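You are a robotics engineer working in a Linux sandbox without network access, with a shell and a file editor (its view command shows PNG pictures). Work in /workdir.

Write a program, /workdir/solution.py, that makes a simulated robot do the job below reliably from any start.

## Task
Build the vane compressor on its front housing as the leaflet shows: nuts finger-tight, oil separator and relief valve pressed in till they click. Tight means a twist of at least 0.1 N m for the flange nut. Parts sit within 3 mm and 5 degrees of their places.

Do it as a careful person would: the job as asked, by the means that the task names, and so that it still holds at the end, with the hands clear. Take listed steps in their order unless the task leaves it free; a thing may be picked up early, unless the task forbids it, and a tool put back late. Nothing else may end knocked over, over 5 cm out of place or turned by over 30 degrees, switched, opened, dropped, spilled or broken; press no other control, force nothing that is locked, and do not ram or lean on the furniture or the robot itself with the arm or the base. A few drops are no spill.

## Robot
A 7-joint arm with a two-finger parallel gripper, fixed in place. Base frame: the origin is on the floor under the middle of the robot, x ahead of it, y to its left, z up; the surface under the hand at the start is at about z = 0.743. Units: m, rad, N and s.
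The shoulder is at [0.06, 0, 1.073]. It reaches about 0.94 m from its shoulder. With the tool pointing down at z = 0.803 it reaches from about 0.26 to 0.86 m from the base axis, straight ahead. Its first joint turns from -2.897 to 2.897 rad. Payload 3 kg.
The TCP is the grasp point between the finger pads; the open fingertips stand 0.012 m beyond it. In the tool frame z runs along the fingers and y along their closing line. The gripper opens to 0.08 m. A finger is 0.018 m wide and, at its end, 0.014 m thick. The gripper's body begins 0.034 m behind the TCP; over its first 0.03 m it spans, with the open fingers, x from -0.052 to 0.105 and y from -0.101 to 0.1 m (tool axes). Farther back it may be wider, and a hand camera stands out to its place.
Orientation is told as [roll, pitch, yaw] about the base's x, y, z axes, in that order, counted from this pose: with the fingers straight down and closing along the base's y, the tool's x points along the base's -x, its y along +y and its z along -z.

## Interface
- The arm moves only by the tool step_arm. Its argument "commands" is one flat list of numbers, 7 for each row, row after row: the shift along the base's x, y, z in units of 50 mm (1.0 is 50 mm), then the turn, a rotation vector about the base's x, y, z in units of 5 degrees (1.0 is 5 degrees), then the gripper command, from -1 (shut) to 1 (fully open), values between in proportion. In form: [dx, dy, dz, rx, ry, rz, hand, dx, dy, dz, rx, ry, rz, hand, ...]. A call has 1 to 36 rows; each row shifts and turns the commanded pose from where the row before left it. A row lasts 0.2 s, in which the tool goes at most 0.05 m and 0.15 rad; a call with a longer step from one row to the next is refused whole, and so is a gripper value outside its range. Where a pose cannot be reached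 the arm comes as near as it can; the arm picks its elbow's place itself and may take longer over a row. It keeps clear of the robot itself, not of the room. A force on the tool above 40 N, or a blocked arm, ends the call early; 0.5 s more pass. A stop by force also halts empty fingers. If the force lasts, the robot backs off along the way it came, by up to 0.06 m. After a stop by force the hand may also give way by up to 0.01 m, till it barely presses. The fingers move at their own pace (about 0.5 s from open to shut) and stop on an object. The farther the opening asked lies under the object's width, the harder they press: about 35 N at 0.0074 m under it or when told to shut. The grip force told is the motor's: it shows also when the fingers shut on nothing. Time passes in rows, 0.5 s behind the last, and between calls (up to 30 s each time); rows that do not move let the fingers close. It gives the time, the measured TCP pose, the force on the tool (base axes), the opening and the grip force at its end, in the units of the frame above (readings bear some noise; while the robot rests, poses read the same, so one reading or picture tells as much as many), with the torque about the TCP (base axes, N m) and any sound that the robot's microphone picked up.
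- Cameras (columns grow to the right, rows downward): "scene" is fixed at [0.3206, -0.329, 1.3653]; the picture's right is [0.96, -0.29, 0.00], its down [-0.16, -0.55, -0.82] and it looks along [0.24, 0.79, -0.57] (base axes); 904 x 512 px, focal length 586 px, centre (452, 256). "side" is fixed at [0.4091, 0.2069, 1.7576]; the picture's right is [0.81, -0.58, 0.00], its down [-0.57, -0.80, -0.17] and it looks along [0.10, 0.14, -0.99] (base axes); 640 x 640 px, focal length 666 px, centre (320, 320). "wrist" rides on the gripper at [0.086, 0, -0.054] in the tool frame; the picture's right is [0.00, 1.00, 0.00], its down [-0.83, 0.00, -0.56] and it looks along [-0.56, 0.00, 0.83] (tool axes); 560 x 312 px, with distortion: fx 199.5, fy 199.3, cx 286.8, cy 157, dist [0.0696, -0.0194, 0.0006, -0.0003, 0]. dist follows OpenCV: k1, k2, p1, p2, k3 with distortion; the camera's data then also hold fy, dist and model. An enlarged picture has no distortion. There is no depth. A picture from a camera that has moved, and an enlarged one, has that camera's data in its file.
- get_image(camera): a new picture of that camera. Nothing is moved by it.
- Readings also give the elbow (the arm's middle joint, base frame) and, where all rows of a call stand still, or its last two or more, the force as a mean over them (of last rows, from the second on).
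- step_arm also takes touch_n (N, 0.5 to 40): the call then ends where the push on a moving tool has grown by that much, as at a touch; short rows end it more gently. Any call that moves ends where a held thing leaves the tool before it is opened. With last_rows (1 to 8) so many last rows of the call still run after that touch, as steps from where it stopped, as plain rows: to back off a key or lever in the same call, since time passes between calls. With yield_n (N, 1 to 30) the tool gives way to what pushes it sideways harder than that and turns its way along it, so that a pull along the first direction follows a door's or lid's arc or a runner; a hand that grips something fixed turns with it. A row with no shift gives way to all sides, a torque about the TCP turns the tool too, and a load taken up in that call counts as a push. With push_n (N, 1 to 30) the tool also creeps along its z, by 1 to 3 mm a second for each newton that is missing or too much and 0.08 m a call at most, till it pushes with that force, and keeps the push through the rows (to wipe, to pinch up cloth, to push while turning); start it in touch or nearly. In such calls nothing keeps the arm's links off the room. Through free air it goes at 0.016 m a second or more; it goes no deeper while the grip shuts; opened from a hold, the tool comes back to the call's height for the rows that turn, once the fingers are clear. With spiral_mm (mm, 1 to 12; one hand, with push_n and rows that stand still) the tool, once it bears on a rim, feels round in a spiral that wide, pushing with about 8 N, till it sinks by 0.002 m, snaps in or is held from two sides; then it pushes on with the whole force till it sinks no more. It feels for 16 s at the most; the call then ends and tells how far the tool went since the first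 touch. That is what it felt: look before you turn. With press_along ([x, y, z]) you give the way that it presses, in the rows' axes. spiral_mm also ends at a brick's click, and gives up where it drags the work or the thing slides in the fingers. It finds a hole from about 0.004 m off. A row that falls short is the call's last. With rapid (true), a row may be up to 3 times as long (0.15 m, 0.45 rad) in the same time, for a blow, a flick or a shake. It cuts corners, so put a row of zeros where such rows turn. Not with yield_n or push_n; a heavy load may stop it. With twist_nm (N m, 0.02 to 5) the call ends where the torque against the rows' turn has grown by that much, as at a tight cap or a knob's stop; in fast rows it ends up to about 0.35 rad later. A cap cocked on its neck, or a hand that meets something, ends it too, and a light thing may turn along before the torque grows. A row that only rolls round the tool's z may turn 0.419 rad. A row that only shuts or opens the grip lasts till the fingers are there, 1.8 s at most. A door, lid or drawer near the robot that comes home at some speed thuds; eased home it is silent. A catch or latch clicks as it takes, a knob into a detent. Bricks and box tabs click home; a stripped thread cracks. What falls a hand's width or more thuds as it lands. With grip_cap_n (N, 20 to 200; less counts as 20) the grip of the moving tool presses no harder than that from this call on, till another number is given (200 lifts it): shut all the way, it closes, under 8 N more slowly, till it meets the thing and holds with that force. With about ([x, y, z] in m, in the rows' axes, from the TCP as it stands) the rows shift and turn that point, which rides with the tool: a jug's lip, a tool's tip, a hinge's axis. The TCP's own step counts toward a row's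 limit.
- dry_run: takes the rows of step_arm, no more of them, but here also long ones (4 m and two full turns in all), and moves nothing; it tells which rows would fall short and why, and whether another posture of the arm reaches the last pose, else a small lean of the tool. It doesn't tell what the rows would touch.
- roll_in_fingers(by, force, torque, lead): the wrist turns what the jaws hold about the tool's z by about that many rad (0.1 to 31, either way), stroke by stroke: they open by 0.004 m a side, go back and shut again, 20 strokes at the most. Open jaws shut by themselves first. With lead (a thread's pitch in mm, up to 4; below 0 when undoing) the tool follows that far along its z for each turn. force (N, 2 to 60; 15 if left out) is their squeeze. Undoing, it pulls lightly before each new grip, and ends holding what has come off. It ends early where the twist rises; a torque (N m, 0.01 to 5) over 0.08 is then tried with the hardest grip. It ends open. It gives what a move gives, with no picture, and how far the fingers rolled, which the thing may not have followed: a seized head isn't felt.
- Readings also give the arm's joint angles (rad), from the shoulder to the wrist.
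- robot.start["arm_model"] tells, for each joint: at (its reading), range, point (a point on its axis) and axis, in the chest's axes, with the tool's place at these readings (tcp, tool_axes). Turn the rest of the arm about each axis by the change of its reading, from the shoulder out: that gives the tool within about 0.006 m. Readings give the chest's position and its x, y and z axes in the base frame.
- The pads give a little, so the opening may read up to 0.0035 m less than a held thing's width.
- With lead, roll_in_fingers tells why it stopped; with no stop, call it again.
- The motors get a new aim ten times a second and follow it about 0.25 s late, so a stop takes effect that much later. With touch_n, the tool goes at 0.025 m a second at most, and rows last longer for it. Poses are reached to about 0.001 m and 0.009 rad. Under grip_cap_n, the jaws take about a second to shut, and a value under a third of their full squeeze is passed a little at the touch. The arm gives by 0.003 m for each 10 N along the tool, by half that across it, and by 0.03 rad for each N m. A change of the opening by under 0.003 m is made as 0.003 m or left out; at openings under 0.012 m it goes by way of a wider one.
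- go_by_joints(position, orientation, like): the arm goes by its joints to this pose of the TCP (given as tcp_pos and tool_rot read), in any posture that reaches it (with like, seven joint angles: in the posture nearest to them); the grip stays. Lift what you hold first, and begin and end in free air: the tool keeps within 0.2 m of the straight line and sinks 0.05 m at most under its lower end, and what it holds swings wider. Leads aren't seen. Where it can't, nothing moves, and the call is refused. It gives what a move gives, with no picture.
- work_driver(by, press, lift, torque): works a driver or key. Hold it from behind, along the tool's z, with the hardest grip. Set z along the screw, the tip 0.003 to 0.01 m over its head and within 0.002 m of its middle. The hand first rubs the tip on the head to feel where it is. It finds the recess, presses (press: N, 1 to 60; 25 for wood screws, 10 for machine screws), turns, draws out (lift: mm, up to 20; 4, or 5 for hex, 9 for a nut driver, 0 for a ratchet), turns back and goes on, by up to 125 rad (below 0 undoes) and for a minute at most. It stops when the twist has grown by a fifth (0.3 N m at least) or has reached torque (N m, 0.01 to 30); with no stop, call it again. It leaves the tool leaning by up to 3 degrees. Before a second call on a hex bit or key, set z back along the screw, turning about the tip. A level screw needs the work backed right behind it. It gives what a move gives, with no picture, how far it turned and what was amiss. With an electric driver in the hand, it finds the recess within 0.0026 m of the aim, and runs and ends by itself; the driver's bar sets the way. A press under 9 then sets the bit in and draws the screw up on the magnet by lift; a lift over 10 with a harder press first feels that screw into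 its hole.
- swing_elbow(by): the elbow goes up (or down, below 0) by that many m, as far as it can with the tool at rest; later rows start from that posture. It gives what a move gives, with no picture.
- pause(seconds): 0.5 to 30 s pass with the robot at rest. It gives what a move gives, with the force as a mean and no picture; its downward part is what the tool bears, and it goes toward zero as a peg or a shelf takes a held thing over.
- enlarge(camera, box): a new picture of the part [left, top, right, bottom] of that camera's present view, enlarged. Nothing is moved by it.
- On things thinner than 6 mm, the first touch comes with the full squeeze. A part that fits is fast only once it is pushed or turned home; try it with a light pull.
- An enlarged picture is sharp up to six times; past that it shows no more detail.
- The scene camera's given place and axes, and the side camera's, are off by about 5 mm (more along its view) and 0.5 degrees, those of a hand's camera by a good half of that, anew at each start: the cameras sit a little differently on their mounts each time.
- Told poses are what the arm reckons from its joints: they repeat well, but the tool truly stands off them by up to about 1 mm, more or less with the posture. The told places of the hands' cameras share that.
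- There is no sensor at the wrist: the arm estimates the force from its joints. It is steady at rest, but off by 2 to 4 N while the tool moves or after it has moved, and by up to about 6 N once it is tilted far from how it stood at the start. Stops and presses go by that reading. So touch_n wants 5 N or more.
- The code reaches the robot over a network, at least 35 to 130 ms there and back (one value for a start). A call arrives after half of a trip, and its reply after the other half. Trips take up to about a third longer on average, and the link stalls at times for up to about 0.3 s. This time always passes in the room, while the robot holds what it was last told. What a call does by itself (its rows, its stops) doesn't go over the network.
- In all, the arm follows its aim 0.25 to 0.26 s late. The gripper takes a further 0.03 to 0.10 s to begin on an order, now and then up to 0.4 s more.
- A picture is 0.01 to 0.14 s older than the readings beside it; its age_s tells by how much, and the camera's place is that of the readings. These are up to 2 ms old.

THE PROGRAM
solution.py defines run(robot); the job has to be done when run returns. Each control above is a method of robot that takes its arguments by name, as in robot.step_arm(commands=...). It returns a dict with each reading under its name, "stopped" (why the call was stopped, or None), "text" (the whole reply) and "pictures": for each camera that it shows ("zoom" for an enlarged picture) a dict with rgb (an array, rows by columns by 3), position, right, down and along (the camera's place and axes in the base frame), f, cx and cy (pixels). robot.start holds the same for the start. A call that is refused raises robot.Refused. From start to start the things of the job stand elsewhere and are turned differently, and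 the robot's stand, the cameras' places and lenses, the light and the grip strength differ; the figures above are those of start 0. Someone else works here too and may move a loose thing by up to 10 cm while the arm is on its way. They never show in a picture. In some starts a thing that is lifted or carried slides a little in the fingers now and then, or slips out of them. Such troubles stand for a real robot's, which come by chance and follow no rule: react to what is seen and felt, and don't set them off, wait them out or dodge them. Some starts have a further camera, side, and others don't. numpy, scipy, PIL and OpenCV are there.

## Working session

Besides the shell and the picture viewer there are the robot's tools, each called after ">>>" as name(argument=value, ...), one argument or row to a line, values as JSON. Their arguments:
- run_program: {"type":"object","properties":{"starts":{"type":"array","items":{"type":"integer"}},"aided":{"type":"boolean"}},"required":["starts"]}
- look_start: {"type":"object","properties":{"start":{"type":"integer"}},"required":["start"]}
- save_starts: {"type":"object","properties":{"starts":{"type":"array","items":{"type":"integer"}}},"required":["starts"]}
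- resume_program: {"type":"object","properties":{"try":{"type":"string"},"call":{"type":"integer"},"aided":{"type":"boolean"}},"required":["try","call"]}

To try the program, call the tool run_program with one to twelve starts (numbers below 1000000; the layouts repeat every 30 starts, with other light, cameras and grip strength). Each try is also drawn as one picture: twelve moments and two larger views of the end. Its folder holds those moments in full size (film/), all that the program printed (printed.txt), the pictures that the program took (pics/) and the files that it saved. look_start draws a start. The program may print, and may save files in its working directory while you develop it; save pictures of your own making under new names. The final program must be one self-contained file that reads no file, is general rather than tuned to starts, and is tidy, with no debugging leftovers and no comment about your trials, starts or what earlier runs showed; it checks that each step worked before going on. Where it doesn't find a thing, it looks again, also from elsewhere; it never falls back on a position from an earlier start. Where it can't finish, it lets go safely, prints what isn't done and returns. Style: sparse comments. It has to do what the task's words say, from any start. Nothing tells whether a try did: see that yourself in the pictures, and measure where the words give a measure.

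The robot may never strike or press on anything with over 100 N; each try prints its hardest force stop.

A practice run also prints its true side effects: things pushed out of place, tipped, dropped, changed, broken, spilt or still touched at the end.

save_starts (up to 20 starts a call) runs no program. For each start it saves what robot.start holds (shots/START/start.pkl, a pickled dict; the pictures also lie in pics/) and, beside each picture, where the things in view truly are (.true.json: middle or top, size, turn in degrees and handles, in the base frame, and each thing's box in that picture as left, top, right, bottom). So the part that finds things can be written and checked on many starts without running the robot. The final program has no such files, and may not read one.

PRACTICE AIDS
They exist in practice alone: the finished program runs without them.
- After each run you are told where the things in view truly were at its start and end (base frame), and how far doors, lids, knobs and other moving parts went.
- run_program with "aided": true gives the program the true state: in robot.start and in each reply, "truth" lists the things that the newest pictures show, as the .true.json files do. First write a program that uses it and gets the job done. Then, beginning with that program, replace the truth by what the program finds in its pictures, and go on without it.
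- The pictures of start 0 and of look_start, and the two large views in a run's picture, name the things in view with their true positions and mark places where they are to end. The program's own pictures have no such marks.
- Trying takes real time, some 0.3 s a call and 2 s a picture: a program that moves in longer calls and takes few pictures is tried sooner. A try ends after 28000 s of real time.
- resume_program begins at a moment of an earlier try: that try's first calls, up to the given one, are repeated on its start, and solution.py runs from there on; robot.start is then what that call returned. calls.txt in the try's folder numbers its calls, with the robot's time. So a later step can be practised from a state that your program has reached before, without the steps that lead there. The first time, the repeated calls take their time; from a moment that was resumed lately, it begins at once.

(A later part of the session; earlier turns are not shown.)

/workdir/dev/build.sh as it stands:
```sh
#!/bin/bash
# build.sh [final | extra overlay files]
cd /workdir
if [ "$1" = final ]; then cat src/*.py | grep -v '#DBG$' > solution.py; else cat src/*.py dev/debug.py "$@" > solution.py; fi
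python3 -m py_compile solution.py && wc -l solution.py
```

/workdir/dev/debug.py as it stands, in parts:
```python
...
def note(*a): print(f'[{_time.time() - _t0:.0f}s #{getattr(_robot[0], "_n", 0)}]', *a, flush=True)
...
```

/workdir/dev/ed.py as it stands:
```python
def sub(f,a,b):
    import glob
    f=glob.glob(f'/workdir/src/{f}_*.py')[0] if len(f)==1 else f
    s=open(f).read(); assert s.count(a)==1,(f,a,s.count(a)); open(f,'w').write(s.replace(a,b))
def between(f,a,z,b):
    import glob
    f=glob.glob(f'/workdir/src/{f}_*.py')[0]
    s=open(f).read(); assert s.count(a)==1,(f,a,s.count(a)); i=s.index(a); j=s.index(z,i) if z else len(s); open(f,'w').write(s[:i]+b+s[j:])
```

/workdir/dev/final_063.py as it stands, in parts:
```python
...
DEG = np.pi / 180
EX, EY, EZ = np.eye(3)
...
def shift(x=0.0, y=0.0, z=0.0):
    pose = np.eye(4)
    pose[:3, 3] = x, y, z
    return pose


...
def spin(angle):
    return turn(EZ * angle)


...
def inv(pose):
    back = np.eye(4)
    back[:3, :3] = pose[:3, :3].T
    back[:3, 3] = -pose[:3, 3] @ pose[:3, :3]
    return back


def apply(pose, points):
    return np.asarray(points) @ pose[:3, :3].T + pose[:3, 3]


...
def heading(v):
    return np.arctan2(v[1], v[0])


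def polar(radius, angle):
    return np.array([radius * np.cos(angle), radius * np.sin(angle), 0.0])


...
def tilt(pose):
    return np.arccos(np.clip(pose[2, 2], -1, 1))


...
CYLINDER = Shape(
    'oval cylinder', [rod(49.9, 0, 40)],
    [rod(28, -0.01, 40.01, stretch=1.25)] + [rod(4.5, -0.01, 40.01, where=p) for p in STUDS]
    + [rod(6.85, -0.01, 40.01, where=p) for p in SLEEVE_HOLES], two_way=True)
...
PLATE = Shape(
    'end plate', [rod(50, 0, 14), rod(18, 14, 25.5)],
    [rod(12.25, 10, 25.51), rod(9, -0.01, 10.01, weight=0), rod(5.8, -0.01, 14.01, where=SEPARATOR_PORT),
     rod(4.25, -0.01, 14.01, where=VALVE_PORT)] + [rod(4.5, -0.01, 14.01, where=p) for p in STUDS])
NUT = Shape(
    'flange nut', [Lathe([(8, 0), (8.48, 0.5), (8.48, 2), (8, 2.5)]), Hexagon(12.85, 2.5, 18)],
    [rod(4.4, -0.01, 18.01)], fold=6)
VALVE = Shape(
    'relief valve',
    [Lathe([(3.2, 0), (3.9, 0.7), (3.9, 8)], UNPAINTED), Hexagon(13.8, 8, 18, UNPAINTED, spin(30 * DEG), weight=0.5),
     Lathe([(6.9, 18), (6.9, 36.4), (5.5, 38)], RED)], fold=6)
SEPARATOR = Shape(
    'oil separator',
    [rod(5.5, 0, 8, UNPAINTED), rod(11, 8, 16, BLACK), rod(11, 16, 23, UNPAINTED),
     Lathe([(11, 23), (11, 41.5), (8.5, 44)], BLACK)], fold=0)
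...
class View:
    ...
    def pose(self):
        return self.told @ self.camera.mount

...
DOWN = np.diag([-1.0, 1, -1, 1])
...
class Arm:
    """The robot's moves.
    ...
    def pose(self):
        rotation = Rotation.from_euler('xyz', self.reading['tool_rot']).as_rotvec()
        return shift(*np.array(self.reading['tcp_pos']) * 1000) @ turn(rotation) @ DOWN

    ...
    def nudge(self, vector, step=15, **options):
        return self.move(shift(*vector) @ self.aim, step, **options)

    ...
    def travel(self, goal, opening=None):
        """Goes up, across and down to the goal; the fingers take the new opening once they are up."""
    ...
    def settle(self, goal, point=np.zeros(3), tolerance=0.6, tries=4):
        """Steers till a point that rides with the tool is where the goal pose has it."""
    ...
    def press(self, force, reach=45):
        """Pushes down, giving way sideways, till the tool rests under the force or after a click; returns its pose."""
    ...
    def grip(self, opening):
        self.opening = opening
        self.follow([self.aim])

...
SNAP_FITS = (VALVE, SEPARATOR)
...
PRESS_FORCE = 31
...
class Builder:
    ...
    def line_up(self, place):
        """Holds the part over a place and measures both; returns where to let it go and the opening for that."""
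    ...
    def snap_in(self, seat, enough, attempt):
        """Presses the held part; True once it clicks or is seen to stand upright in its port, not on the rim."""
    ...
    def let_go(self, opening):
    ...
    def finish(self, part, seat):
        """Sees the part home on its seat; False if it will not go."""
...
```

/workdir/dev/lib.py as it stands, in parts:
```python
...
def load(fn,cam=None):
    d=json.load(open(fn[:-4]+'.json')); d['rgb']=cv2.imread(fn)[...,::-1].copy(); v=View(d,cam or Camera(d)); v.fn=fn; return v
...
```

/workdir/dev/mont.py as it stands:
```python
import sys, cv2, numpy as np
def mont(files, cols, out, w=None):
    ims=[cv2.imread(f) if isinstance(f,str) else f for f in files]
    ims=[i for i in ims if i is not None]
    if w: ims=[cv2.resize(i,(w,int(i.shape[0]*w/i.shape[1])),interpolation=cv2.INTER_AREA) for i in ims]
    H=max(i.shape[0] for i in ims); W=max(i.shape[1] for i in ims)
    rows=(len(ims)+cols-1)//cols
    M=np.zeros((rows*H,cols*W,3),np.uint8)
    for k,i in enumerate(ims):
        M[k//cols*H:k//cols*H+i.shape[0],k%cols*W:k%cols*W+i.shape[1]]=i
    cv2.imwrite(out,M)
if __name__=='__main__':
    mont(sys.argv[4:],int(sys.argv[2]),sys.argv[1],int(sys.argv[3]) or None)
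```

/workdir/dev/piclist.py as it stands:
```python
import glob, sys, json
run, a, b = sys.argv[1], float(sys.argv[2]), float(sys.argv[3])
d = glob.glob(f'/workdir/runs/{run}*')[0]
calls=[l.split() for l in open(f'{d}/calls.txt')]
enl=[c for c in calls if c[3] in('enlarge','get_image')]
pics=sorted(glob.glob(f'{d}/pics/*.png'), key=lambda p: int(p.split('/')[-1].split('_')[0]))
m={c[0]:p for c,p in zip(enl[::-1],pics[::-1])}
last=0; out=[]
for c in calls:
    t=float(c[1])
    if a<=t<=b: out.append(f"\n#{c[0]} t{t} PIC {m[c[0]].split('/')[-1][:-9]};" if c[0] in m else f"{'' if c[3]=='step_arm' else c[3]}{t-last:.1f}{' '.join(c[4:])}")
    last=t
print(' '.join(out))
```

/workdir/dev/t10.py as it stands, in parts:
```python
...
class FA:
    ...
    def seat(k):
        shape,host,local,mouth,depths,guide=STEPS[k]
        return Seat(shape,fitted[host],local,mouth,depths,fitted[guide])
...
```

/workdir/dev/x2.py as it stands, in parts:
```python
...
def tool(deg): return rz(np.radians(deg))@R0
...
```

```bash
cd /workdir/dev; export PYTHONPATH=.:$PYTHONPATH
python3 - <<'E'
from ed import sub
sub('d', '''    def press(self, force, reach=45):
        """Pushes down, giving way sideways, till the tool rests under the force or after a click; returns its pose."""
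''', '''    def press(self, force, reach=45, plumb=None):
        """Pushes down, giving way sideways, till the tool rests under the force or after a click; returns its pose.

        A slender part would tip that way: the tool keeps over the pose plumb, and gives way only along gripping jaws.
        """
''')
sub('d', '''            step = np.append(np.clip(load[:2] * 0.12, -1, 1), -down)
''', '''            aside = load * 0.12
            if plumb is not None:
                back, jaws = 0.7 * (plumb - self.pose)[:3, 3], self.pose[:3, 1] * bool(self.held)
                aside = back + jaws * (jaws @ (aside - back))
            step = np.append(np.clip(aside[:2], -1, 1), -down)
''')
sub('h', 'return self.snap_in(place, enough, attempt)', 'return self.snap_in(place, tool, enough, attempt)')
sub('h', 'def snap_in(self, seat, enough, attempt):', 'def snap_in(self, seat, tool, enough, attempt):')
sub('h', 'arm.press(22, seat.mouth)', 'arm.press(22, seat.mouth, tool)')
sub('h', 'height = arm.press(PRESS_FORCE)[2, 3] - tool[2, 3] + 1', 'height = arm.press(PRESS_FORCE, plumb=tool if shape in SNAP_FITS else None)[2, 3] - tool[2, 3] + 1')
E
cat > plumbtest.py <<'E'

STEPS = [s for s in STEPS if s[0] in (CYLINDER, PLATE, NUT, VALVE, SEPARATOR)]
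_lead, _press, _follow = Builder.lead_in, Arm.press, Arm.follow
_todo = [('new', 0, 0), ('new', 0.8, 0), ('new', 0.8, 180), ('old', 0, 0), ('new', 0, 0), ('old', 0, 0)]
_mode = dict(old=False, ref=None, log=[])
def _p(arm, force, reach=45, plumb=None):
    _mode['ref'], _mode['log'] = plumb, []
    try: return _press(arm, force, reach, None if _mode['old'] else plumb)
    finally:
        if plumb is not None: note('RES press', force, ' '.join(_mode['log']))
        _mode['ref'] = None
def _f(arm, *a, **k):
    r = _follow(arm, *a, **k)
    if _mode['ref'] is not None:
        R = _mode['ref'][:3, :3]; d = (arm.pose - _mode['ref'])[:3, 3] @ R; f = arm.force @ R
        _mode['log'].append(f'({d[0]:.1f},{d[1]:.1f},{d[2]:.1f}|{f[0]:.0f},{f[1]:.0f},{-f[2]:.0f})' + '!' * arm.clicks)
    return r
Arm.press, Arm.follow = _p, _f
def _true(b, place, what):
    for t in b.arm.robot.get_image(camera='wrist')['truth']:
        if t['name'] == 'relief valve':
            note('RES', what, ((np.array(t['centre']) * 1e3 - apply(place.pose, VALVE.middle)) @ b.arm.pose[:3, :3]).round(1), 'tilt', t['tilt'], 'clicks', b.arm.clicks)
def _lead_test(self, place, goal, attempt):
    arm = self.arm
    while _todo and place.guide and arm.held.shape is VALVE and tilt(arm.grasp @ DOWN) < 0.2:
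        kind, r, a = job = _todo.pop(0)
        _mode['old'] = kind == 'old'
        note('RES -----', job, 'tool x heading - azimuth', round((heading(arm.pose[:3, 0]) - heading(arm.pose[:3, 3])) / DEG))
        _true(self, place, 'hover')
        ok = _lead(self, place, shift(*polar(r, heading(arm.pose[:3, 0]) + a * DEG)) @ goal, 0)
        _true(self, place, f'in hand {ok}')
        if ok:
            held = arm.held; tool = goal @ shift(z=35.5) @ spin(heading(-arm.grasp[:3, 0])) @ DOWN
            self.let_go(21)
            try: note('RES finish', self.finish(held, place), arm.clicks)
            finally: _mode['old'] = False; _true(self, place, 'after')
            held.slack = True
            for _ in range(2):
                arm.travel(shift(z=25) @ tool, 21); arm.settle(shift(z=-3) @ tool); arm.grip(0)
                with suppress(Setback, Slipped): arm.nudge(9 * EZ, 1)
                note('RES pulled', arm.force, arm.gap); _true(self, place, 'pulled')
                break
            arm.held, arm.grasp = held, inv(goal) @ shift(z=-3) @ tool
        _mode['old'] = False
        arm.nudge(12 * EZ, 2); arm.clicks = 0
        goal, _ = self.line_up(place)
    return _lead(self, place, goal, attempt)
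Builder.lead_in = _lead_test
E
./build.sh dev/plumbtest.py
```

```text
2399 solution.py
```

>>> run_program(
  starts=[1279,1389,1216],
  aided=true,
)

```text
start 1279: the program ran to its end; ended at 982 s after 643 calls; force stops 1, the hardest at 46 N; side effects: none; picture: runs/065_start1279/film.png
truly, at the start (base frame, m): needle bearing middle [0.27, 0.611, 0.741], turned 27.0 degrees; needle bearing middle [0.371, 0.72, 0.741], turned 77.0 degrees; oval cylinder middle [0.173, 0.652, 0.753], turned -120.0 degrees; slotted rotor middle [0.486, 0.528, 0.785], turned 129.0 degrees; vane middle [0.483, 0.44, 0.758], turned 64.0 degrees; vane middle [0.507, 0.428, 0.758], turned 64.0 degrees; vane middle [0.53, 0.417, 0.758], turned 64.0 degrees; vane middle [0.554, 0.406, 0.758], turned 64.0 degrees; vane middle [0.577, 0.395, 0.758], turned 64.0 degrees; valve sleeve middle [0.29, 0.378, 0.753], turned -108.0 degrees; valve sleeve middle [0.496, 0.364, 0.753], turned -131.0 degrees; end plate middle [0.281, 0.744, 0.746], turned -43.0 degrees; flange nut middle [0.317, 0.43, 0.742], turned -94.0 degrees; flange nut middle [0.254, 0.558, 0.742], turned -17.0 degrees; flange nut middle [0.291, 0.498, 0.742], turned -34.0 degrees; flange nut middle [0.393, 0.459, 0.742], turned 146.0 degrees
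truly, at the end (base frame, m): needle bearing middle [0.27, 0.611, 0.741], turned 27.0 degrees; needle bearing middle [0.371, 0.72, 0.741], turned 77.0 degrees; oval cylinder middle [0.388, 0.583, 0.815], turned -34.0 degrees; slotted rotor middle [0.486, 0.528, 0.785], turned 129.0 degrees; vane middle [0.483, 0.44, 0.758], turned 64.0 degrees; vane middle [0.507, 0.428, 0.758], turned 64.0 degrees; vane middle [0.53, 0.417, 0.758], turned 64.0 degrees; vane middle [0.554, 0.406, 0.758], turned 64.0 degrees; vane middle [0.577, 0.395, 0.758], turned 64.0 degrees; valve sleeve middle [0.29, 0.378, 0.753], turned -108.0 degrees; valve sleeve middle [0.496, 0.364, 0.753], turned -131.0 degrees; end plate middle [0.388, 0.581, 0.848], turned -34.0 degrees; flange nut middle [0.426, 0.597, 0.858], turned -100.0 degrees; flange nut middle [0.387, 0.623, 0.858], turned 21.0 degrees; flange nut middle [0.399, 0.543, 0.858], turned -41.0 degrees; flange nut middle [0.347, 0.578, 0.858], turned 142.0 degrees

start 1389: the program ran to its end; ended at 1120 s after 731 calls; force stops 0; side effects: none; picture: runs/065_start1389/film.png
truly, at the start (base frame, m): needle bearing middle [0.419, 0.677, 0.753], turned 134.0 degrees; needle bearing middle [0.558, 0.678, 0.753], turned 43.0 degrees; oval cylinder middle [0.407, 0.385, 0.765], turned 64.0 degrees; slotted rotor middle [0.597, 0.517, 0.797], turned 70.0 degrees; vane middle [0.561, 0.404, 0.77], turned 44.0 degrees; vane middle [0.579, 0.386, 0.77], turned 44.0 degrees; vane middle [0.597, 0.367, 0.77], turned 44.0 degrees; vane middle [0.615, 0.348, 0.77], turned 44.0 degrees; vane middle [0.633, 0.329, 0.77], turned 44.0 degrees; valve sleeve middle [0.612, 0.22, 0.765], turned 145.0 degrees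; valve sleeve middle [0.684, 0.565, 0.765], turned 6.0 degrees; end plate middle [0.413, 0.803, 0.758], turned 158.0 degrees; flange nut middle [0.403, 0.578, 0.754], turned -61.0 degrees; flange nut middle [0.411, 0.511, 0.754], turned -61.0 degrees; flange nut middle [0.469, 0.486, 0.754], turned -38.0 degrees; flange nut middle [0.506, 0.455, 0.754], turned 13.0 degrees
truly, at the end (base frame, m): needle bearing middle [0.419, 0.677, 0.753], turned 134.0 degrees; needle bearing middle [0.558, 0.678, 0.753], turned 43.0 degrees; oval cylinder middle [0.524, 0.574, 0.827], turned -44.0 degrees; slotted rotor middle [0.597, 0.517, 0.797], turned 70.0 degrees; vane middle [0.561, 0.404, 0.77], turned 44.0 degrees; vane middle [0.579, 0.386, 0.77], turned 44.0 degrees; vane middle [0.597, 0.367, 0.77], turned 44.0 degrees; vane middle [0.615, 0.348, 0.77], turned 44.0 degrees; vane middle [0.633, 0.329, 0.77], turned 44.0 degrees; valve sleeve middle [0.612, 0.22, 0.765], turned 145.0 degrees; valve sleeve middle [0.684, 0.565, 0.765], turned 6.0 degrees; end plate middle [0.525, 0.573, 0.86], turned -44.0 degrees; flange nut middle [0.484, 0.577, 0.87], turned 8.0 degrees; flange nut middle [0.565, 0.582, 0.87], turned -51.0 degrees; flange nut middle [0.531, 0.614, 0.87], turned 9.0 degrees; flange nut middle [0.528, 0.533, 0.87], turned 9.0 degrees

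start 1216: the program ran to its end; ended at 804 s after 429 calls; force stops 0; side effects: none; picture: runs/065_start1216/film.png
truly, at the start (base frame, m): needle bearing middle [0.785, 0.533, 0.756], turned 171.0 degrees; needle bearing middle [0.641, 0.498, 0.756], turned 79.0 degrees; oval cylinder middle [0.451, 0.386, 0.768], turned 155.0 degrees; slotted rotor middle [0.433, 0.142, 0.8], turned 101.0 degrees; vane middle [0.545, -0.015, 0.773], turned 0.0 degrees; vane middle [0.545, -0.041, 0.773], turned 0.0 degrees; vane middle [0.545, -0.067, 0.773], turned 0.0 degrees; vane middle [0.545, -0.093, 0.773], turned 0.0 degrees; vane middle [0.545, -0.119, 0.773], turned 0.0 degrees; valve sleeve middle [0.717, 0.069, 0.768], turned 121.0 degrees; valve sleeve middle [0.774, 0.054, 0.768], turned 141.0 degrees; end plate middle [0.668, 0.333, 0.761], turned -47.0 degrees; flange nut middle [0.52, 0.235, 0.757], turned -76.0 degrees; flange nut middle [0.535, 0.198, 0.757], turned -85.0 degrees; flange nut middle [0.486, 0.174, 0.757], turned -97.0 degrees; flange nut middle [0.585, 0.049, 0.757], turned 35.0 degrees
truly, at the end (base frame, m): needle bearing middle [0.785, 0.533, 0.756], turned 171.0 degrees; needle bearing middle [0.641, 0.498, 0.756], turned 79.0 degrees; oval cylinder middle [0.632, 0.17, 0.83], turned -80.0 degrees; slotted rotor middle [0.433, 0.142, 0.8], turned 101.0 degrees; vane middle [0.545, -0.015, 0.773], turned 0.0 degrees; vane middle [0.545, -0.041, 0.773], turned 0.0 degrees; vane middle [0.545, -0.067, 0.773], turned 0.0 degrees; vane middle [0.545, -0.093, 0.773], turned 0.0 degrees; vane middle [0.545, -0.119, 0.773], turned 0.0 degrees; valve sleeve middle [0.717, 0.069, 0.768], turned 121.0 degrees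; valve sleeve middle [0.774, 0.054, 0.768], turned 141.0 degrees; end plate middle [0.632, 0.17, 0.863], turned -80.0 degrees; flange nut middle [0.668, 0.151, 0.873], turned -88.0 degrees; flange nut middle [0.66, 0.198, 0.873], turned -89.0 degrees; flange nut middle [0.61, 0.134, 0.873], turned -89.0 degrees; flange nut middle [0.6, 0.195, 0.873], turned 32.0 degrees
```

```bash
cd /workdir; for r in runs/065_*; do echo == $r; awk '/checkpoint 6/,/END/' $r/printed.txt | grep -E "RES|no click|gauged|grasp now|^the|checkpoint|stopped|gripped|Error|led in" | sed 's/^\[[0-9]*s #[0-9]*\] *//' | cut -c1-330; done
```

```text
== runs/065_start1216
checkpoint 6 [-0.335, 0.314, 0.583, 2.147, -0.251, 0.747, 0.106]
gripped 13.2 30.2 [-1.6 -0.3  2.2]
RES ----- ('new', 0, 0) tool x heading - azimuth -97
led in 0.2 of 8.0 True [-1.2  0.5  4.6] [-0.18 -0.62]
RES press 22 (-0.1,0.6,-1.5|-4,3,17) (-0.2,0.7,-1.4|-3,1,18) (-0.2,0.7,-1.0|-3,1,20) (-0.2,0.7,-1.0|-3,2,20) (-0.2,0.6,-1.0|-4,-0,10)
grasp now 0.57(0.0,0.2,3.0)0.0deg
no click 4.0 1.2
gauged 0.25 6.5
gauged 0.31 2.9
gauged 0.24 3.0
the relief valve is not on its seat
    try: note('RES finish', self.finish(held, place), arm.clicks)
AttributeError: 'NoneType' object has no attribute 'centre'
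== runs/065_start1279
checkpoint 6 [0.702, 0.501, 0.34, 1.855, -0.22, 0.822, 0.038]
gripped 13.0 31.3 [-3.1  1.   1.3]
RES ----- ('new', 0, 0) tool x heading - azimuth -90
led in 0.7 of 8.0 True [-1.9  1.2  4.6] [-0.16 -0.13]
RES press 22 (-0.2,0.2,-5.6|-2,3,14) (-0.2,-0.0,-4.4|-2,4,15) (-0.2,-0.0,-4.0|-3,3,18) (0.0,-0.0,-3.8|-3,4,20) (-0.0,-0.1,-3.8|-2,0,5)
no click 4.0 0.3
gauged 0.67 3.9
ODD FORCE stopped in row 3: the force on the tool passed its limit at 46 N (the readings a
RES press 31 (0.0,-1.2,-4.3|-2,4,12) (-0.2,-1.0,-3.6|-1,3,20) (-0.1,-1.4,-3.4|-2,2,26) (-0.8,-1.0,-3.0|-1,2,27)
gauged 0.58 0.0
RES finish True 1
RES pulled [-1.8 -0.4  1.4] 13.0
RES ----- ('new', 0.8, 0) tool x heading - azimuth -90
led in -0.0 of 8.0 True [-1.2  1.3  0.5] [-0.16  0.22]
RES press 22 (-0.5,-0.1,-5.7|-1,3,10) (-0.6,0.1,-4.1|-2,2,15) (-0.4,0.1,-3.4|-1,3,18) (-0.3,0.2,-3.4|-3,2,18) (-0.2,0.1,-3.2|-2,2,20) (-0.4,0.0,0.2|-2,2,16)! (-0.4,0.0,0.2|-3,1,18)! (-0.5,-0.1,-0.0|-1,2,4)!
gauged 0.58 0.0
RES press 31 (-0.6,-0.7,0.8|-0,1,11)! (-0.8,-0.1,1.1|-2,4,21)! (-0.8,0.1,1.1|-2,7,27)! (-0.8,-0.0,1.1|-3,9,30)! (-0.8,0.3,1.1|-0,1,4)!
gauged 0.68 0.0
RES finish True 1
RES pulled [-3.7 -0.1  0.3] 13.0
RES ----- ('new', 0.8, 180) tool x heading - azimuth -90
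led in 0.9 of 8.0 True [-2.6  1.8  2.2] [ 0.57 -0.33]
RES press 22 (0.5,-0.1,-5.6|-5,1,11) (0.5,0.1,-4.6|-3,-0,14) (0.4,-0.1,-3.7|-2,1,18) (0.4,-0.0,-3.4|-1,0,19) (0.4,-0.0,-3.4|-1,0,20) (0.5,0.0,0.3|0,-1,16)! (0.5,0.0,0.3|0,1,20)! (0.5,-0.1,0.2|-3,1,4)!
gauged 0.72 0.0
RES press 31 (0.3,-0.5,0.8|-2,1,10)! (0.4,-0.6,0.9|-1,6,20)! (0.4,-0.6,0.9|1,6,26)! (0.5,-0.4,1.0|1,8,30)! (0.7,-0.3,1.0|-3,0,3)!
gauged 0.67 0.0
RES finish True 1
RES pulled [ 2.1  1.3 -8.3] 13.0
RES ----- ('old', 0, 0) tool x heading - azimuth -90
led in -0.7 of 2.2 True [-1.5 -1.   1.3] [ 0.02 -0.28]
RES press 22 (1.3,1.3,0.1|-1,3,11) (1.1,0.9,1.6|-2,4,14) (0.9,1.3,2.2|-2,2,18) (0.9,1.3,2.6|-1,3,20) (0.9,1.3,2.6|-1,3,20) (1.0,0.8,6.0|-2,1,16)! (0.9,0.8,6.0|-2,0,18)! (1.0,0.7,6.0|-2,1,4)!
gauged 0.62 0.0
RES press 31 (-0.8,-0.8,1.1|-3,1,10)! (-0.8,-0.8,1.2|-3,5,20)! (-1.0,-0.9,1.2|-2,7,26)! (-0.9,-0.6,1.3|-2,4,28)! (-0.9,-0.6,1.3|-2,5,29)! (-0.9,-0.8,1.2|-2,1,3)!
gauged 0.69 0.0
RES finish True 1
RES pulled [-1.7  1.2  2.8] 12.7
grasp now 0.56(0.0,0.0,-6.0)0.0deg
RES ----- ('new', 0, 0) tool x heading - azimuth -90
led in 0.8 of 8.0 True [-3.   1.6  3.4] [-0.48  0.27]
RES press 22 (-0.4,-0.4,-5.8|-3,3,13) (-0.3,-0.4,-4.3|-4,3,14) (-0.6,-0.6,-3.9|-4,4,18) (-0.6,-0.8,-3.8|-4,4,19) (-0.1,-0.5,-3.0|-5,3,20) (0.2,0.2,0.9|-4,-0,12)! (0.3,0.2,0.9|-4,5,19)! (0.3,0.1,0.9|-4,1,3)!
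gauged 0.65 0.0
RES press 31 (-0.6,-0.4,1.2|-4,3,11)! (-0.6,-0.5,1.2|-5,8,22)! (-0.5,-0.4,1.2|-5,9,27)! (-0.5,-0.4,1.2|-5,9,29)! (-0.7,-0.4,1.2|-3,2,4)!
gauged 0.69 0.0
RES finish True 1
RES pulled [-3.3  2.1  0.3] 13.2
RES ----- ('old', 0, 0) tool x heading - azimuth -90
led in 1.1 of 8.0 True [-2.5 -0.5  4.5] [0.16 0.04]
RES press 22 (0.1,-0.0,-5.4|-2,5,14) (0.1,-0.0,-4.2|-2,1,14) (0.2,-0.1,-3.7|-2,2,19) (0.2,-0.1,-3.6|-2,2,19) (-0.1,0.2,0.4|-3,2,14)! (-0.1,0.2,0.4|-4,5,18)! (-0.1,0.1,0.3|-3,2,4)!
gauged 0.66 0.0
RES press 31 (-0.2,-0.2,1.0|-2,6,15)! (-0.2,-0.1,1.0|-2,6,22)! (-0.4,0.1,1.1|-1,7,28)! (-0.3,0.4,1.1|-2,6,30)! (-0.2,0.3,1.1|-2,2,7)!
gauged 0.68 0.0
RES finish True 1
RES pulled [-0.9  4.5 -8.9] 13.2
led in 0.8 of 8.0 True [-3.2  0.8  4.4] [ 0.18 -0.02]
RES press 22 (-0.0,-0.3,-6.1|-3,4,13) (0.3,-0.3,-4.3|-1,3,16) (0.3,-0.3,-4.0|-1,4,18) (0.2,-0.2,-3.8|-2,3,20) (0.3,-0.3,-3.8|-2,3,20) (0.1,-0.4,0.1|-1,4,15)! (0.2,-0.3,0.1|-1,1,17)! (0.2,-0.4,-0.0|-3,2,5)!
gauged 0.67 0.0
RES press 31 (-0.3,-0.4,1.1|-4,2,10)! (-0.0,-0.4,1.1|-3,6,21)! (-0.0,-0.4,1.1|-3,9,27)! (-0.0,-0.4,1.1|-3,10,29)! (-0.0,-0.4,1.1|-3,11,31)! (-0.0,-0.4,1.1|-3,3,5)!
gauged 0.69 0.0
checkpoint 7 [0.49, 0.531, 0.627, 1.866, -0.394, 0.874, -1.246]
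gripped 21.9 31.2 [-1.7  1.7 -0.2]
led in 6.9 of 8.0 False [-2.9  0.9  3.8] [0.04 0.13]
RES press 22 (-0.2,-0.5,-0.9|0,6,14) (-0.2,-0.4,-0.8|-1,3,17) (-0.3,-0.4,-0.8|-1,4,18) (-0.3,-0.1,0.4|-1,6,21)! (-0.2,-0.0,0.5|-3,1,20)! (-0.3,-0.1,0.5|-2,1,2)!
gauged 0.69 0.0
RES press 31 (0.3,-0.6,0.9|0,2,7)! (0.3,-0.6,0.9|2,5,16)! (0.2,-0.5,1.0|4,6,25)! (0.2,-0.5,1.0|4,7,27)! (0.2,-0.5,1.0|5,8,30)! (-0.1,-0.9,1.1|-1,1,1)!
gauged 0.68 0.0
checkpoint 8 [0.642, 0.7, 0.518, 1.536, -0.389, 1.009, -1.026]
== runs/065_start1389
checkpoint 6 [0.967, 0.661, -0.147, 1.515, 0.106, 0.97, -0.155]
gripped 13.0 34.7 [ 1.2 -0.3  1.4]
RES ----- ('new', 0, 0) tool x heading - azimuth -92
led in 1.1 of 8.0 True [-0.5 -1.3  4.5] [ 0.08 -0.01]
RES press 22 (3.0,1.4,-4.6|4,-0,10) (2.4,0.9,-3.0|5,4,15) (1.0,1.2,-2.4|5,2,15) (0.0,1.1,-1.8|5,3,17) (-0.6,0.8,2.1|3,0,12)! (-0.6,0.8,2.1|3,2,18)! (-0.6,0.7,2.1|2,-1,1)!
gauged 0.71 0.0
RES press 31 (-0.4,-0.4,1.0|-0,1,9)! (-0.5,-0.6,1.1|-0,4,17)! (-0.6,-0.4,1.1|-1,4,24)! (-0.5,-0.4,1.1|-2,8,29)! (-0.6,-0.4,1.1|-3,5,30)! (-0.6,-0.4,1.1|2,0,5)!
gauged 0.76 0.0
RES finish True 1
RES pulled [0.5 2.3 2. ] 13.0
RES ----- ('new', 0.8, 0) tool x heading - azimuth -92
led in 1.1 of 8.0 True [-0.1  0.   2.7] [0.11 0.17]
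RES press 22 (-0.2,-0.5,-6.2|-1,6,10) (-0.3,-0.1,-4.7|-1,2,13) (-0.3,-0.1,-4.0|-1,3,16) (-0.2,-0.3,-0.2|-2,4,14)! (-0.2,-0.3,-0.1|-4,4,16)! (-0.2,-0.3,-0.2|-1,3,4)!
gauged 0.7 0.0
RES press 31 (-0.2,-0.0,1.0|-1,-0,7)! (-0.4,-0.3,1.2|-0,4,16)! (-0.4,-0.3,1.2|0,8,24)! (-0.3,-0.2,1.2|-0,6,27)! (-0.4,-0.3,1.2|-0,7,29)! (-0.4,-0.3,1.2|-0,7,30)! (-0.4,-0.3,1.2|-0,2,4)!
gauged 0.79 0.0
RES finish True 1
RES pulled [ 0.5 -0.6  1.5] 13.0
RES ----- ('new', 0.8, 180) tool x heading - azimuth -92
led in 1.7 of 8.0 True [ 0.4 -1.2  3.3] [0.33 0.06]
RES press 22 (0.1,-0.4,-5.7|1,4,11) (0.4,-0.1,-4.4|3,2,13) (0.3,-0.3,-3.9|3,4,17) (0.3,-0.3,-3.6|2,5,19) (0.3,-0.3,0.3|2,1,15)! (0.3,-0.1,0.3|2,-1,17)! (0.3,-0.2,0.3|-1,-2,5)!
gauged 0.76 0.0
RES press 31 (0.3,0.2,1.0|2,3,10)! (0.1,-0.3,0.8|2,8,18)! (0.1,-0.4,0.6|3,11,25)! (0.1,-0.4,0.6|2,10,28)! (0.1,-0.4,0.6|2,10,29)! (0.3,0.1,0.7|1,1,3)!
gauged 0.77 0.0
RES finish True 1
RES pulled [-0.6  3.  -9.7] 13.0
RES ----- ('old', 0, 0) tool x heading - azimuth -92
led in 1.4 of 8.0 True [ 0.2 -0.7  3.6] [-0.31  0.08]
RES press 22 (-0.1,-0.0,-6.0|1,3,11) (0.0,-0.1,-4.7|-0,2,13) (0.0,-0.0,-4.0|0,3,16) (-0.1,-0.1,-0.1|-0,2,13)! (-0.1,-0.1,-0.1|1,3,18)! (-0.1,-0.1,-0.1|0,2,5)!
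gauged 0.78 0.0
RES press 31 (0.3,-0.2,0.7|1,5,10)! (0.3,-0.2,0.7|3,7,18)! (0.3,-0.2,0.8|3,6,23)! (0.4,0.1,0.8|2,6,27)! (0.4,0.1,0.8|2,6,29)! (0.5,0.1,0.8|1,4,30)! (0.4,-0.1,0.8|1,2,3)!
gauged 0.79 0.0
RES finish True 1
RES pulled [ 1.7 -0.8 -0.4] 13.0
RES ----- ('new', 0, 0) tool x heading - azimuth -92
led in 1.1 of 8.0 True [-1.2 -1.1  3.4] [-0.16 -0.31]
RES press 22 (-0.1,0.1,-6.2|0,5,11) (-0.1,0.1,-4.5|2,5,13) (-0.1,0.2,-4.0|2,4,17) (-0.1,0.2,0.1|2,2,13)! (-0.1,0.2,0.1|2,4,18)! (-0.1,0.2,0.1|1,3,5)!
gauged 0.78 0.0
RES press 31 (-0.7,0.1,1.0|-0,6,11)! (-0.6,-0.1,1.0|-1,7,19)! (-0.6,-0.1,1.0|-0,10,26)! (-0.6,-0.8,0.8|-2,12,29)! (-0.5,-0.9,0.7|-1,9,30)! (-0.5,-0.9,0.7|0,3,6)!
gauged 0.65 0.0
RES finish True 1
RES pulled [-0.8 -1.5  4. ] 13.0
grasp now 0.53(0.0,0.2,-6.9)0.0deg
RES ----- ('old', 0, 0) tool x heading - azimuth -92
led in 1.5 of 8.0 True [-0.3 -2.5  2.9] [0.01 0.02]
RES press 22 (-0.0,-0.3,-5.9|2,4,10) (-0.1,-0.2,-4.7|2,5,13) (-0.1,-0.4,-3.9|2,5,16) (-0.2,-0.2,0.2|2,2,13)! (-0.1,-0.2,0.2|1,5,19)! (-0.2,-0.2,0.2|1,2,6)!
gauged 0.75 0.0
RES press 31 (-0.2,0.4,1.1|1,4,10)! (-0.2,0.4,1.1|1,5,18)! (-0.2,0.4,1.1|1,8,24)! (-0.2,0.5,1.1|1,7,27)! (-0.0,0.6,1.1|1,2,29)! (-0.0,0.8,1.1|-1,-2,4)!
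gauged 0.74 0.0
RES finish True 1
RES pulled [ 0.3 -1.5  1.9] 13.0
led in 1.6 of 8.0 True [-1.4 -2.2  3.8] [ 0.04 -0.14]
RES press 22 (0.3,-0.1,-5.7|1,5,11) (0.1,-0.5,-4.3|1,6,13) (0.1,-0.3,-3.8|2,4,16) (0.1,-0.3,-3.4|2,3,17) (0.1,-0.3,0.4|1,4,15)! (0.1,-0.3,0.4|1,6,19)! (0.1,-0.4,0.3|-0,3,5)!
gauged 0.76 0.0
RES press 31 (0.4,-0.6,1.0|2,1,10)! (0.6,-0.8,1.0|3,4,18)! (0.6,-0.8,1.1|5,6,25)! (0.6,-0.8,1.1|5,7,27)! (0.5,-0.7,1.1|6,7,30)! (1.0,-1.0,1.0|1,2,6)!
gauged 0.75 0.0
checkpoint 7 [0.681, 0.648, 0.267, 1.527, -0.195, 0.998, -1.367]
gripped 22.1 35.2 [ 0.5 -2.6  1.4]
led in 1.6 of 8.0 True [-1.6 -0.6  0. ] [0.08 0.21]
RES press 22 (0.0,-0.3,-1.0|3,4,10) (0.0,-0.3,-0.9|3,7,16) (0.3,0.0,0.3|3,4,17)! (0.2,-0.1,0.3|3,7,19)! (0.2,-0.1,0.3|2,3,5)!
gauged 0.77 0.0
RES press 31 (-0.6,-0.3,0.8|-1,5,11)! (-0.6,-0.2,0.8|-3,6,18)! (-0.6,-0.2,0.8|-2,8,24)! (-0.6,-0.2,0.8|-2,10,27)! (-0.6,-0.2,0.8|-2,10,29)! (-0.6,-0.2,0.8|-4,9,30)! (-0.8,-0.9,0.8|1,3,5)!
gauged 0.74 0.0
checkpoint 8 [0.742, 0.908, 0.248, 1.056, -0.209, 1.201, -1.393]
```

```bash
cd /workdir; for r in 1216 1389 1279; do echo == $r; awk '/checkpoint 6/,/RES finish|END/' runs/065_start$r/printed.txt | sed 's/^\[[0-9]*s \(#[0-9]*\)\] */\1 /' | cut -c1-210 | head -60; done
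```

```text
== 1216
#390 checkpoint 6 [-0.335, 0.314, 0.583, 2.147, -0.251, 0.747, 0.106]
#391 TRUTH flange nut [21.9 33.9 64.7] -6.6 0 [55.68 73.68]
#391 TRUTH flange nut [-25.8  33.   64.7] -7.6 0 [55.68 73.68]
#391 TRUTH flange nut [ 30.  -26.   64.7] -7.6 0 [55.68 73.68]
#391 TRUTH flange nut [-31.8 -26.7  64.7] 113.4 0 [55.68 73.68]
#391 ===== relief valve 6 735.0
#391 plan 0.47 Seat True part (272.6,-78.0,-52.0) yaw 80.5 tilt 0.0 grasp (0.0,0.0,35.5) yaw 0.0 tilt 0.0 28 lean 0 strain 0
#393 recheck 0.76 [-0.03  1.28 -0.  ] -1.1
        < v042_recheck
#396 settled 0 [ 0.23  0.49 -0.03] [-0.23  0.38 -0.03]
#397 gripped 13.2 30.2 [-1.6 -0.3  2.2]
#400 in hand 0.55 [0.   0.08 0.2 ]
#400 drift end plate [0.64 0.97 0.52] [0.26 0.26 0.  ] 0.1 yaw 98
        < v043_hover
#400 RES ----- ('new', 0, 0) tool x heading - azimuth -97
#405 settled 2 [ 0.32 -0.42 -0.28] [-0.52  0.12 -0.11]
#406 led in 0.2 of 8.0 True [-1.2  0.5  4.6] [-0.18 -0.62]
#406 press 0.0 0.0 [-1.2  0.5  4.6] 13.2
#407 press -0.5 0.8 [-1.1  0.3  6. ] 13.2
#408 press -0.6 1.6 [-1.3  0.2  6.8] 13.2
#409 press -0.9 2.3 [-2.2  0.   9.4] 13.2
#410 press -0.9 2.3 [-2.2  0.   9.4] 13.2
#411 eased in 1.1
#412 felt in 4.7 0
#412 press 0.0 0.0 [-1.5  3.2  9.1] 13.2
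#413 press -1.8 2.0 [-3.5  3.5 16.5] 13.2
#414 press -1.9 3.5 [-1.4  3.3 18. ] 13.2
#415 press -2.3 4.3 [-1.9  3.3 19.5] 13.2
#416 press -2.3 5.0 [-2.1  3.1 20.4] 13.2
#417 RES press 22 (-0.1,0.6,-1.5|-4,3,17) (-0.2,0.7,-1.4|-3,1,18) (-0.2,0.7,-1.0|-3,1,20) (-0.2,0.7,-1.0|-3,2,20) (-0.2,0.6,-1.0|-4,-0,10)
#418 in hand 0.57 [0.   0.25 3.02]
#418 grasp now 0.57(0.0,0.2,3.0)0.0deg
#418 no click 4.0 1.2
#422 drift end plate [0.63 0.97 0.48] [0.23 0.06 0.  ] -0.1 yaw 97
#422 gauge [0.14 0.65 0.93] (-0.2,-1.0,0.0) yaw 9.2 tilt 0.0
#422 raised [(2.9, 0.15), (6.7, 0.2), (6.5, 0.3), (7.3, 0.14), (7.2, 0.26)]
        < v044_gauge
#422 gauged 0.25 6.5
#424 off course [-1.1 -1.5 -3.7] [-0.01 -0.    0.02]
#426 drift end plate [0.71 0.91 0.62] [-0.24  0.67 -0.  ] 0.4 yaw 8
#426 gauge [0.24 0.71 0.99] (-1.6,-0.2,0.0) yaw 74.3 tilt 0.0
#426 raised [(3.1, 0.11), (2.9, 0.36), (10.0, 0.05), (10.0, 0.07)]
        < v045_gauge
#426 gauged 0.31 2.9
#429 drift end plate [0.63 0.93 0.5 ] [0.56 0.27 0.  ] 0.2 yaw -83
#429 gauge [0.2  0.8  0.99] (-0.8,-1.7,-0.0) yaw 2.5 tilt 0.0
#429 raised [(2.8, 0.08), (3.0, 0.29), (5.7, 0.08), (5.6, 0.12), (5.9, 0.08), (5.9, 0.09)]
        < v046_gauge
#429 gauged 0.24 3.0
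the relief valve is not on its seat
Traceback (most recent call last):
  File "solution.py", line 1825, in install
    part = self.deliver(target, seat)
  File "solution.py", line 2021, in deliver
    if self.lead_in(place, goal, attempt):
       ~~~~~~~~~~~~^^^^^^^^^^^^^^^^^^^^^^
  File "solution.py", line 2386, in _lead_test
    try: note('RES finish', self.finish(held, place), arm.clicks)
== 1389
#422 checkpoint 6 [0.967, 0.661, -0.147, 1.515, 0.106, 0.97, -0.155]
#423 TRUTH flange nut [-31.3 -25.8  63.1] 51.4 0 [54.07 72.07]
#423 TRUTH flange nut [23.1 34.4 63.1] -7.6 0 [54.07 72.07]
#423 TRUTH flange nut [-23.6  33.5  63.1] 52.4 0 [54.07 72.07]
#423 TRUTH flange nut [ 30.9 -26.5  63.1] 52.4 0 [54.07 72.07]
#423 ===== relief valve 6 748.1
#423 plan 0.45 Seat True part (243.0,-48.8,-52.0) yaw 87.9 tilt 0.0 grasp (0.0,0.0,35.5) yaw 0.0 tilt 0.0 28 lean 0 strain 0
#425 recheck 0.79 [-0.32  0.11 -0.  ] -1.5
        < v044_recheck
#429 settled 1 [ 0.24 -0.29 -0.47] [ 0.13 -0.15  0.84]
#430 gripped 13.0 34.7 [ 1.2 -0.3  1.4]
#433 in hand 0.63 [0.   0.6  0.42]
#433 drift end plate [0.67 0.96 0.56] [-0.26 -0.55 -0.  ] 0.1 yaw 136
        < v045_hover
#433 RES ----- ('new', 0, 0) tool x heading - azimuth -92
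#437 settled 1 [ 0.08 -0.01 -0.15] [ 0.   -0.    0.54]
#438 led in 1.1 of 8.0 True [-0.5 -1.3  4.5] [ 0.08 -0.01]
#438 press 0.0 0.0 [-0.5 -1.3  4.5] 13.0
#439 press 0.0 1.3 [-0.8 -1.7  7.2] 13.0
#440 eased in 1.1
#441 felt in 3.2 0
#441 press 0.0 0.0 [1.4 0.  3. ] 13.1
#442 press -0.3 4.7 [ 2.8 -2.3  9.6] 13.0
#443 press -1.9 6.7 [ 0.5 -6.  14.9] 13.0
#444 press -2.5 8.2 [ 2.  -4.9 15.4] 13.0
#445 press -3.1 9.6 [ 1.1 -5.6 16.9] 13.0
#446 heard snap
#446 press -7.0 7.2 [ 2.  -2.  12.4] 13.0
#447 press -7.0 10.0 [ 0.7 -3.7 17.5] 13.0
#448 RES press 22 (3.0,1.4,-4.6|4,-0,10) (2.4,0.9,-3.0|5,4,15) (1.0,1.2,-2.4|5,2,15) (0.0,1.1,-1.8|5,3,17) (-0.6,0.8,2.1|3,0,12)! (-0.6,0.8,2.1|3,2,18)! (-0.6,0.7,2.1|2,-1,1)!
#452 drift end plate [0.66 0.96 0.48] [ 0.03 -0.21 -0.  ] -0.1 yaw 136
#452 gauge [0.71 0.97 0.93] (-0.5,-0.5,-0.0) yaw 14.8 tilt 0.0
#452 raised []
        < v046_gauge
#452 gauged 0.71 0.0
#454 press 0.0 0.2 [ 0.2 -2.1  1.2] 0.0
#455 press -1.2 4.0 [-0.7 -0.3  8.8] 0.0
#456 press -1.3 8.9 [-3.2 -3.  17.3] 0.0
#457 press -1.3 12.9 [-3.7 -2.3 23.6] 0.0
#458 press -1.3 15.1 [-6.9 -4.1 28.8] 0.0
#459 press -1.3 16.1 [-5.7 -1.6 29.9] 0.0
#460 RES press 31 (-0.4,-0.4,1.0|-0,1,9)! (-0.5,-0.6,1.1|-0,4,17)! (-0.6,-0.4,1.1|-1,4,24)! (-0.5,-0.4,1.1|-2,8,29)! (-0.6,-0.4,1.1|-3,5,30)! (-0.6,-0.4,1.1|2,0,5)!
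#460 pressed to -0.1
#462 drift end plate [0.69 0.96 0.52] [-0.15 -0.25 -0.  ] -0.1 yaw 136
#462 gauge [0.76 0.96 0.93] (-0.2,0.1,-0.0) yaw 72.7 tilt 0.0
#462 raised []
        < v047_gauge
#462 gauged 0.76 0.0
#462 RES finish True 1
== 1279
#322 checkpoint 6 [0.702, 0.501, 0.34, 1.855, -0.22, 0.822, 0.038]
#323 TRUTH flange nut [24.1 33.3 62.9] -67.5 0 [53.92 71.92]
#323 TRUTH flange nut [-22.7  33.4  62.9] 52.5 0 [53.92 71.92]
#323 TRUTH flange nut [ 31.4 -26.7  62.9] -7.5 0 [53.92 71.92]
#323 TRUTH flange nut [-31.2 -26.2  62.9] 173.5 0 [53.92 71.92]
#323 ===== relief valve 6 591.0
#323 plan 0.44 Seat True part (247.2,-2.6,-52.0) yaw 97.9 tilt 0.0 grasp (0.0,0.0,35.5) yaw 0.0 tilt 0.0 28 lean 0 strain 0
#325 recheck 0.74 [-0.71 -0.56 -0.  ] -0.1
        < v027_recheck
#328 settled 0 [-0.59  0.01 -0.19] [0.09 0.18 0.12]
#329 gripped 13.0 31.3 [-3.1  1.   1.3]
#332 in hand 0.53 [ 0.    0.03 -0.04]
#332 drift end plate [0.67 0.97 0.57] [-0.09  0.03 -0.  ] -0.1 yaw 146
        < v028_hover
#332 RES ----- ('new', 0, 0) tool x heading - azimuth -90
#335 settled 0 [-0.06 -0.13 -0.23] [ 0.42 -0.28  0.1 ]
#336 led in 0.7 of 8.0 True [-1.9  1.2  4.6] [-0.16 -0.13]
#336 press 0.0 0.0 [-1.9  1.2  4.6] 13.0
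#337 press -0.5 0.8 [-2.   0.9  6.2] 13.0
#338 press -1.1 1.0 [-2.6  0.2  8.2] 13.0
#339 press -1.1 1.3 [-2.4  0.2  8.3] 13.0
#340 eased in 1.8
#340 press 0.0 0.0 [-2.   1.2  5.3] 13.0
#341 press -0.6 4.3 [-3.4 -1.6 14.1] 13.0
#342 press -1.8 5.4 [-3.8 -1.9 14.7] 13.0
#343 press -2.2 7.2 [-4.4 -1.  18. ] 13.0
#344 press -2.4 8.2 [-4.7 -1.7 20.1] 13.0
#345 RES press 22 (-0.2,0.2,-5.6|-2,3,14) (-0.2,-0.0,-4.4|-2,4,15) (-0.2,-0.0,-4.0|-3,3,18) (0.0,-0.0,-3.8|-3,4,20) (-0.0,-0.1,-3.8|-2,0,5)
#346 in hand 0.56 [0.   0.37 0.24]
#346 no click 4.0 0.3
#350 drift end plate [0.64 0.95 0.5 ] [-0.17 -0.01 -0.  ] -0.2 yaw 147
#350 gauge [0.2  0.63 0.93] (0.8,-0.3,-0.0) yaw 66.7 tilt 0.0
#350 raised [(4.4, 0.23), (3.9, 0.72), (5.4, 0.21), (4.2, 0.72), (7.0, 0.22), (5.1, 0.55)]
        < v029_gauge
#350 gauged 0.67 3.9
#352 press 0.0 0.0 [-2.1 -0.7  3.3] 0.0
#353 press -0.2 4.8 [-3.5 -1.9 12.3] 0.0
#354 press -0.9 9.1 [-2.7 -1.5 20.3] 0.0
#355 press -1.1 12.0 [-3.  -0.8 25.7] 0.0
#356 press -1.5 13.2 [-1.7 -1.1 27.2] 0.0
#357 heard snap
#357 ODD FORCE stopped in row 3: the force on the tool passed its limit at 46 N (the readings a
#357 RES press 31 (0.0,-1.2,-4.3|-2,4,12) (-0.2,-1.0,-3.6|-1,3,20) (-0.1,-1.4,-3.4|-2,2,26) (-0.8,-1.0,-3.0|-1,2,27)
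#357 pressed to 0.5
#359 drift end plate [0.65 0.96 0.54] [-0.25  0.05 -0.  ] -0.1 yaw 147
#359 gauge [0.58 0.94 0.92] (-0.2,1.5,-0.0) yaw 23.8 tilt 0.0
#359 raised []
        < v030_gauge
#359 gauged 0.58 0.0
#359 RES finish True 1
```

```bash
cd /workdir/dev; export PYTHONPATH=.:$PYTHONPATH; python3 mont.py /tmp/m2.png 3 640 $(ls ../runs/065_start1216/pics/*zoom.png | sort -t/ -k5 -n | tail -5) ../runs/065_start1216/v04[3456]*.jpg; python3 piclist.py 063_start1216 1250 1330
```

```text
1.4 1.1 1.2 1.2 1.6 1.6 
#733 t1257.9 PIC 789; 1.6 1.5 1.2 1.2 1.2 1.2 1.6 1.7 
#742 t1269.2 PIC 798; 1.6 1.4 1.2 1.2 1.2 1.2 1.6 1.6 
#751 t1280.2 PIC 807; 1.6 3.8 
#754 t1285.7 PIC 810; dry_run0.4 3.8 
#757 t1290.0 PIC 813; 
#758 t1290.4 PIC 814; 
#759 t1292.6 PIC 815; dry_run1.1 4.0 
#762 t1297.8 PIC 819; 6.5 
#764 t1304.4 PIC 821; 1.2 1.8 1.0 1.0 1.6 3.2 
#771 t1314.3 PIC 828; 1.3 1.0 1.0 2.2 1.2 1.2 1.2 1.1 0.8 1.2 1.2 1.2
```

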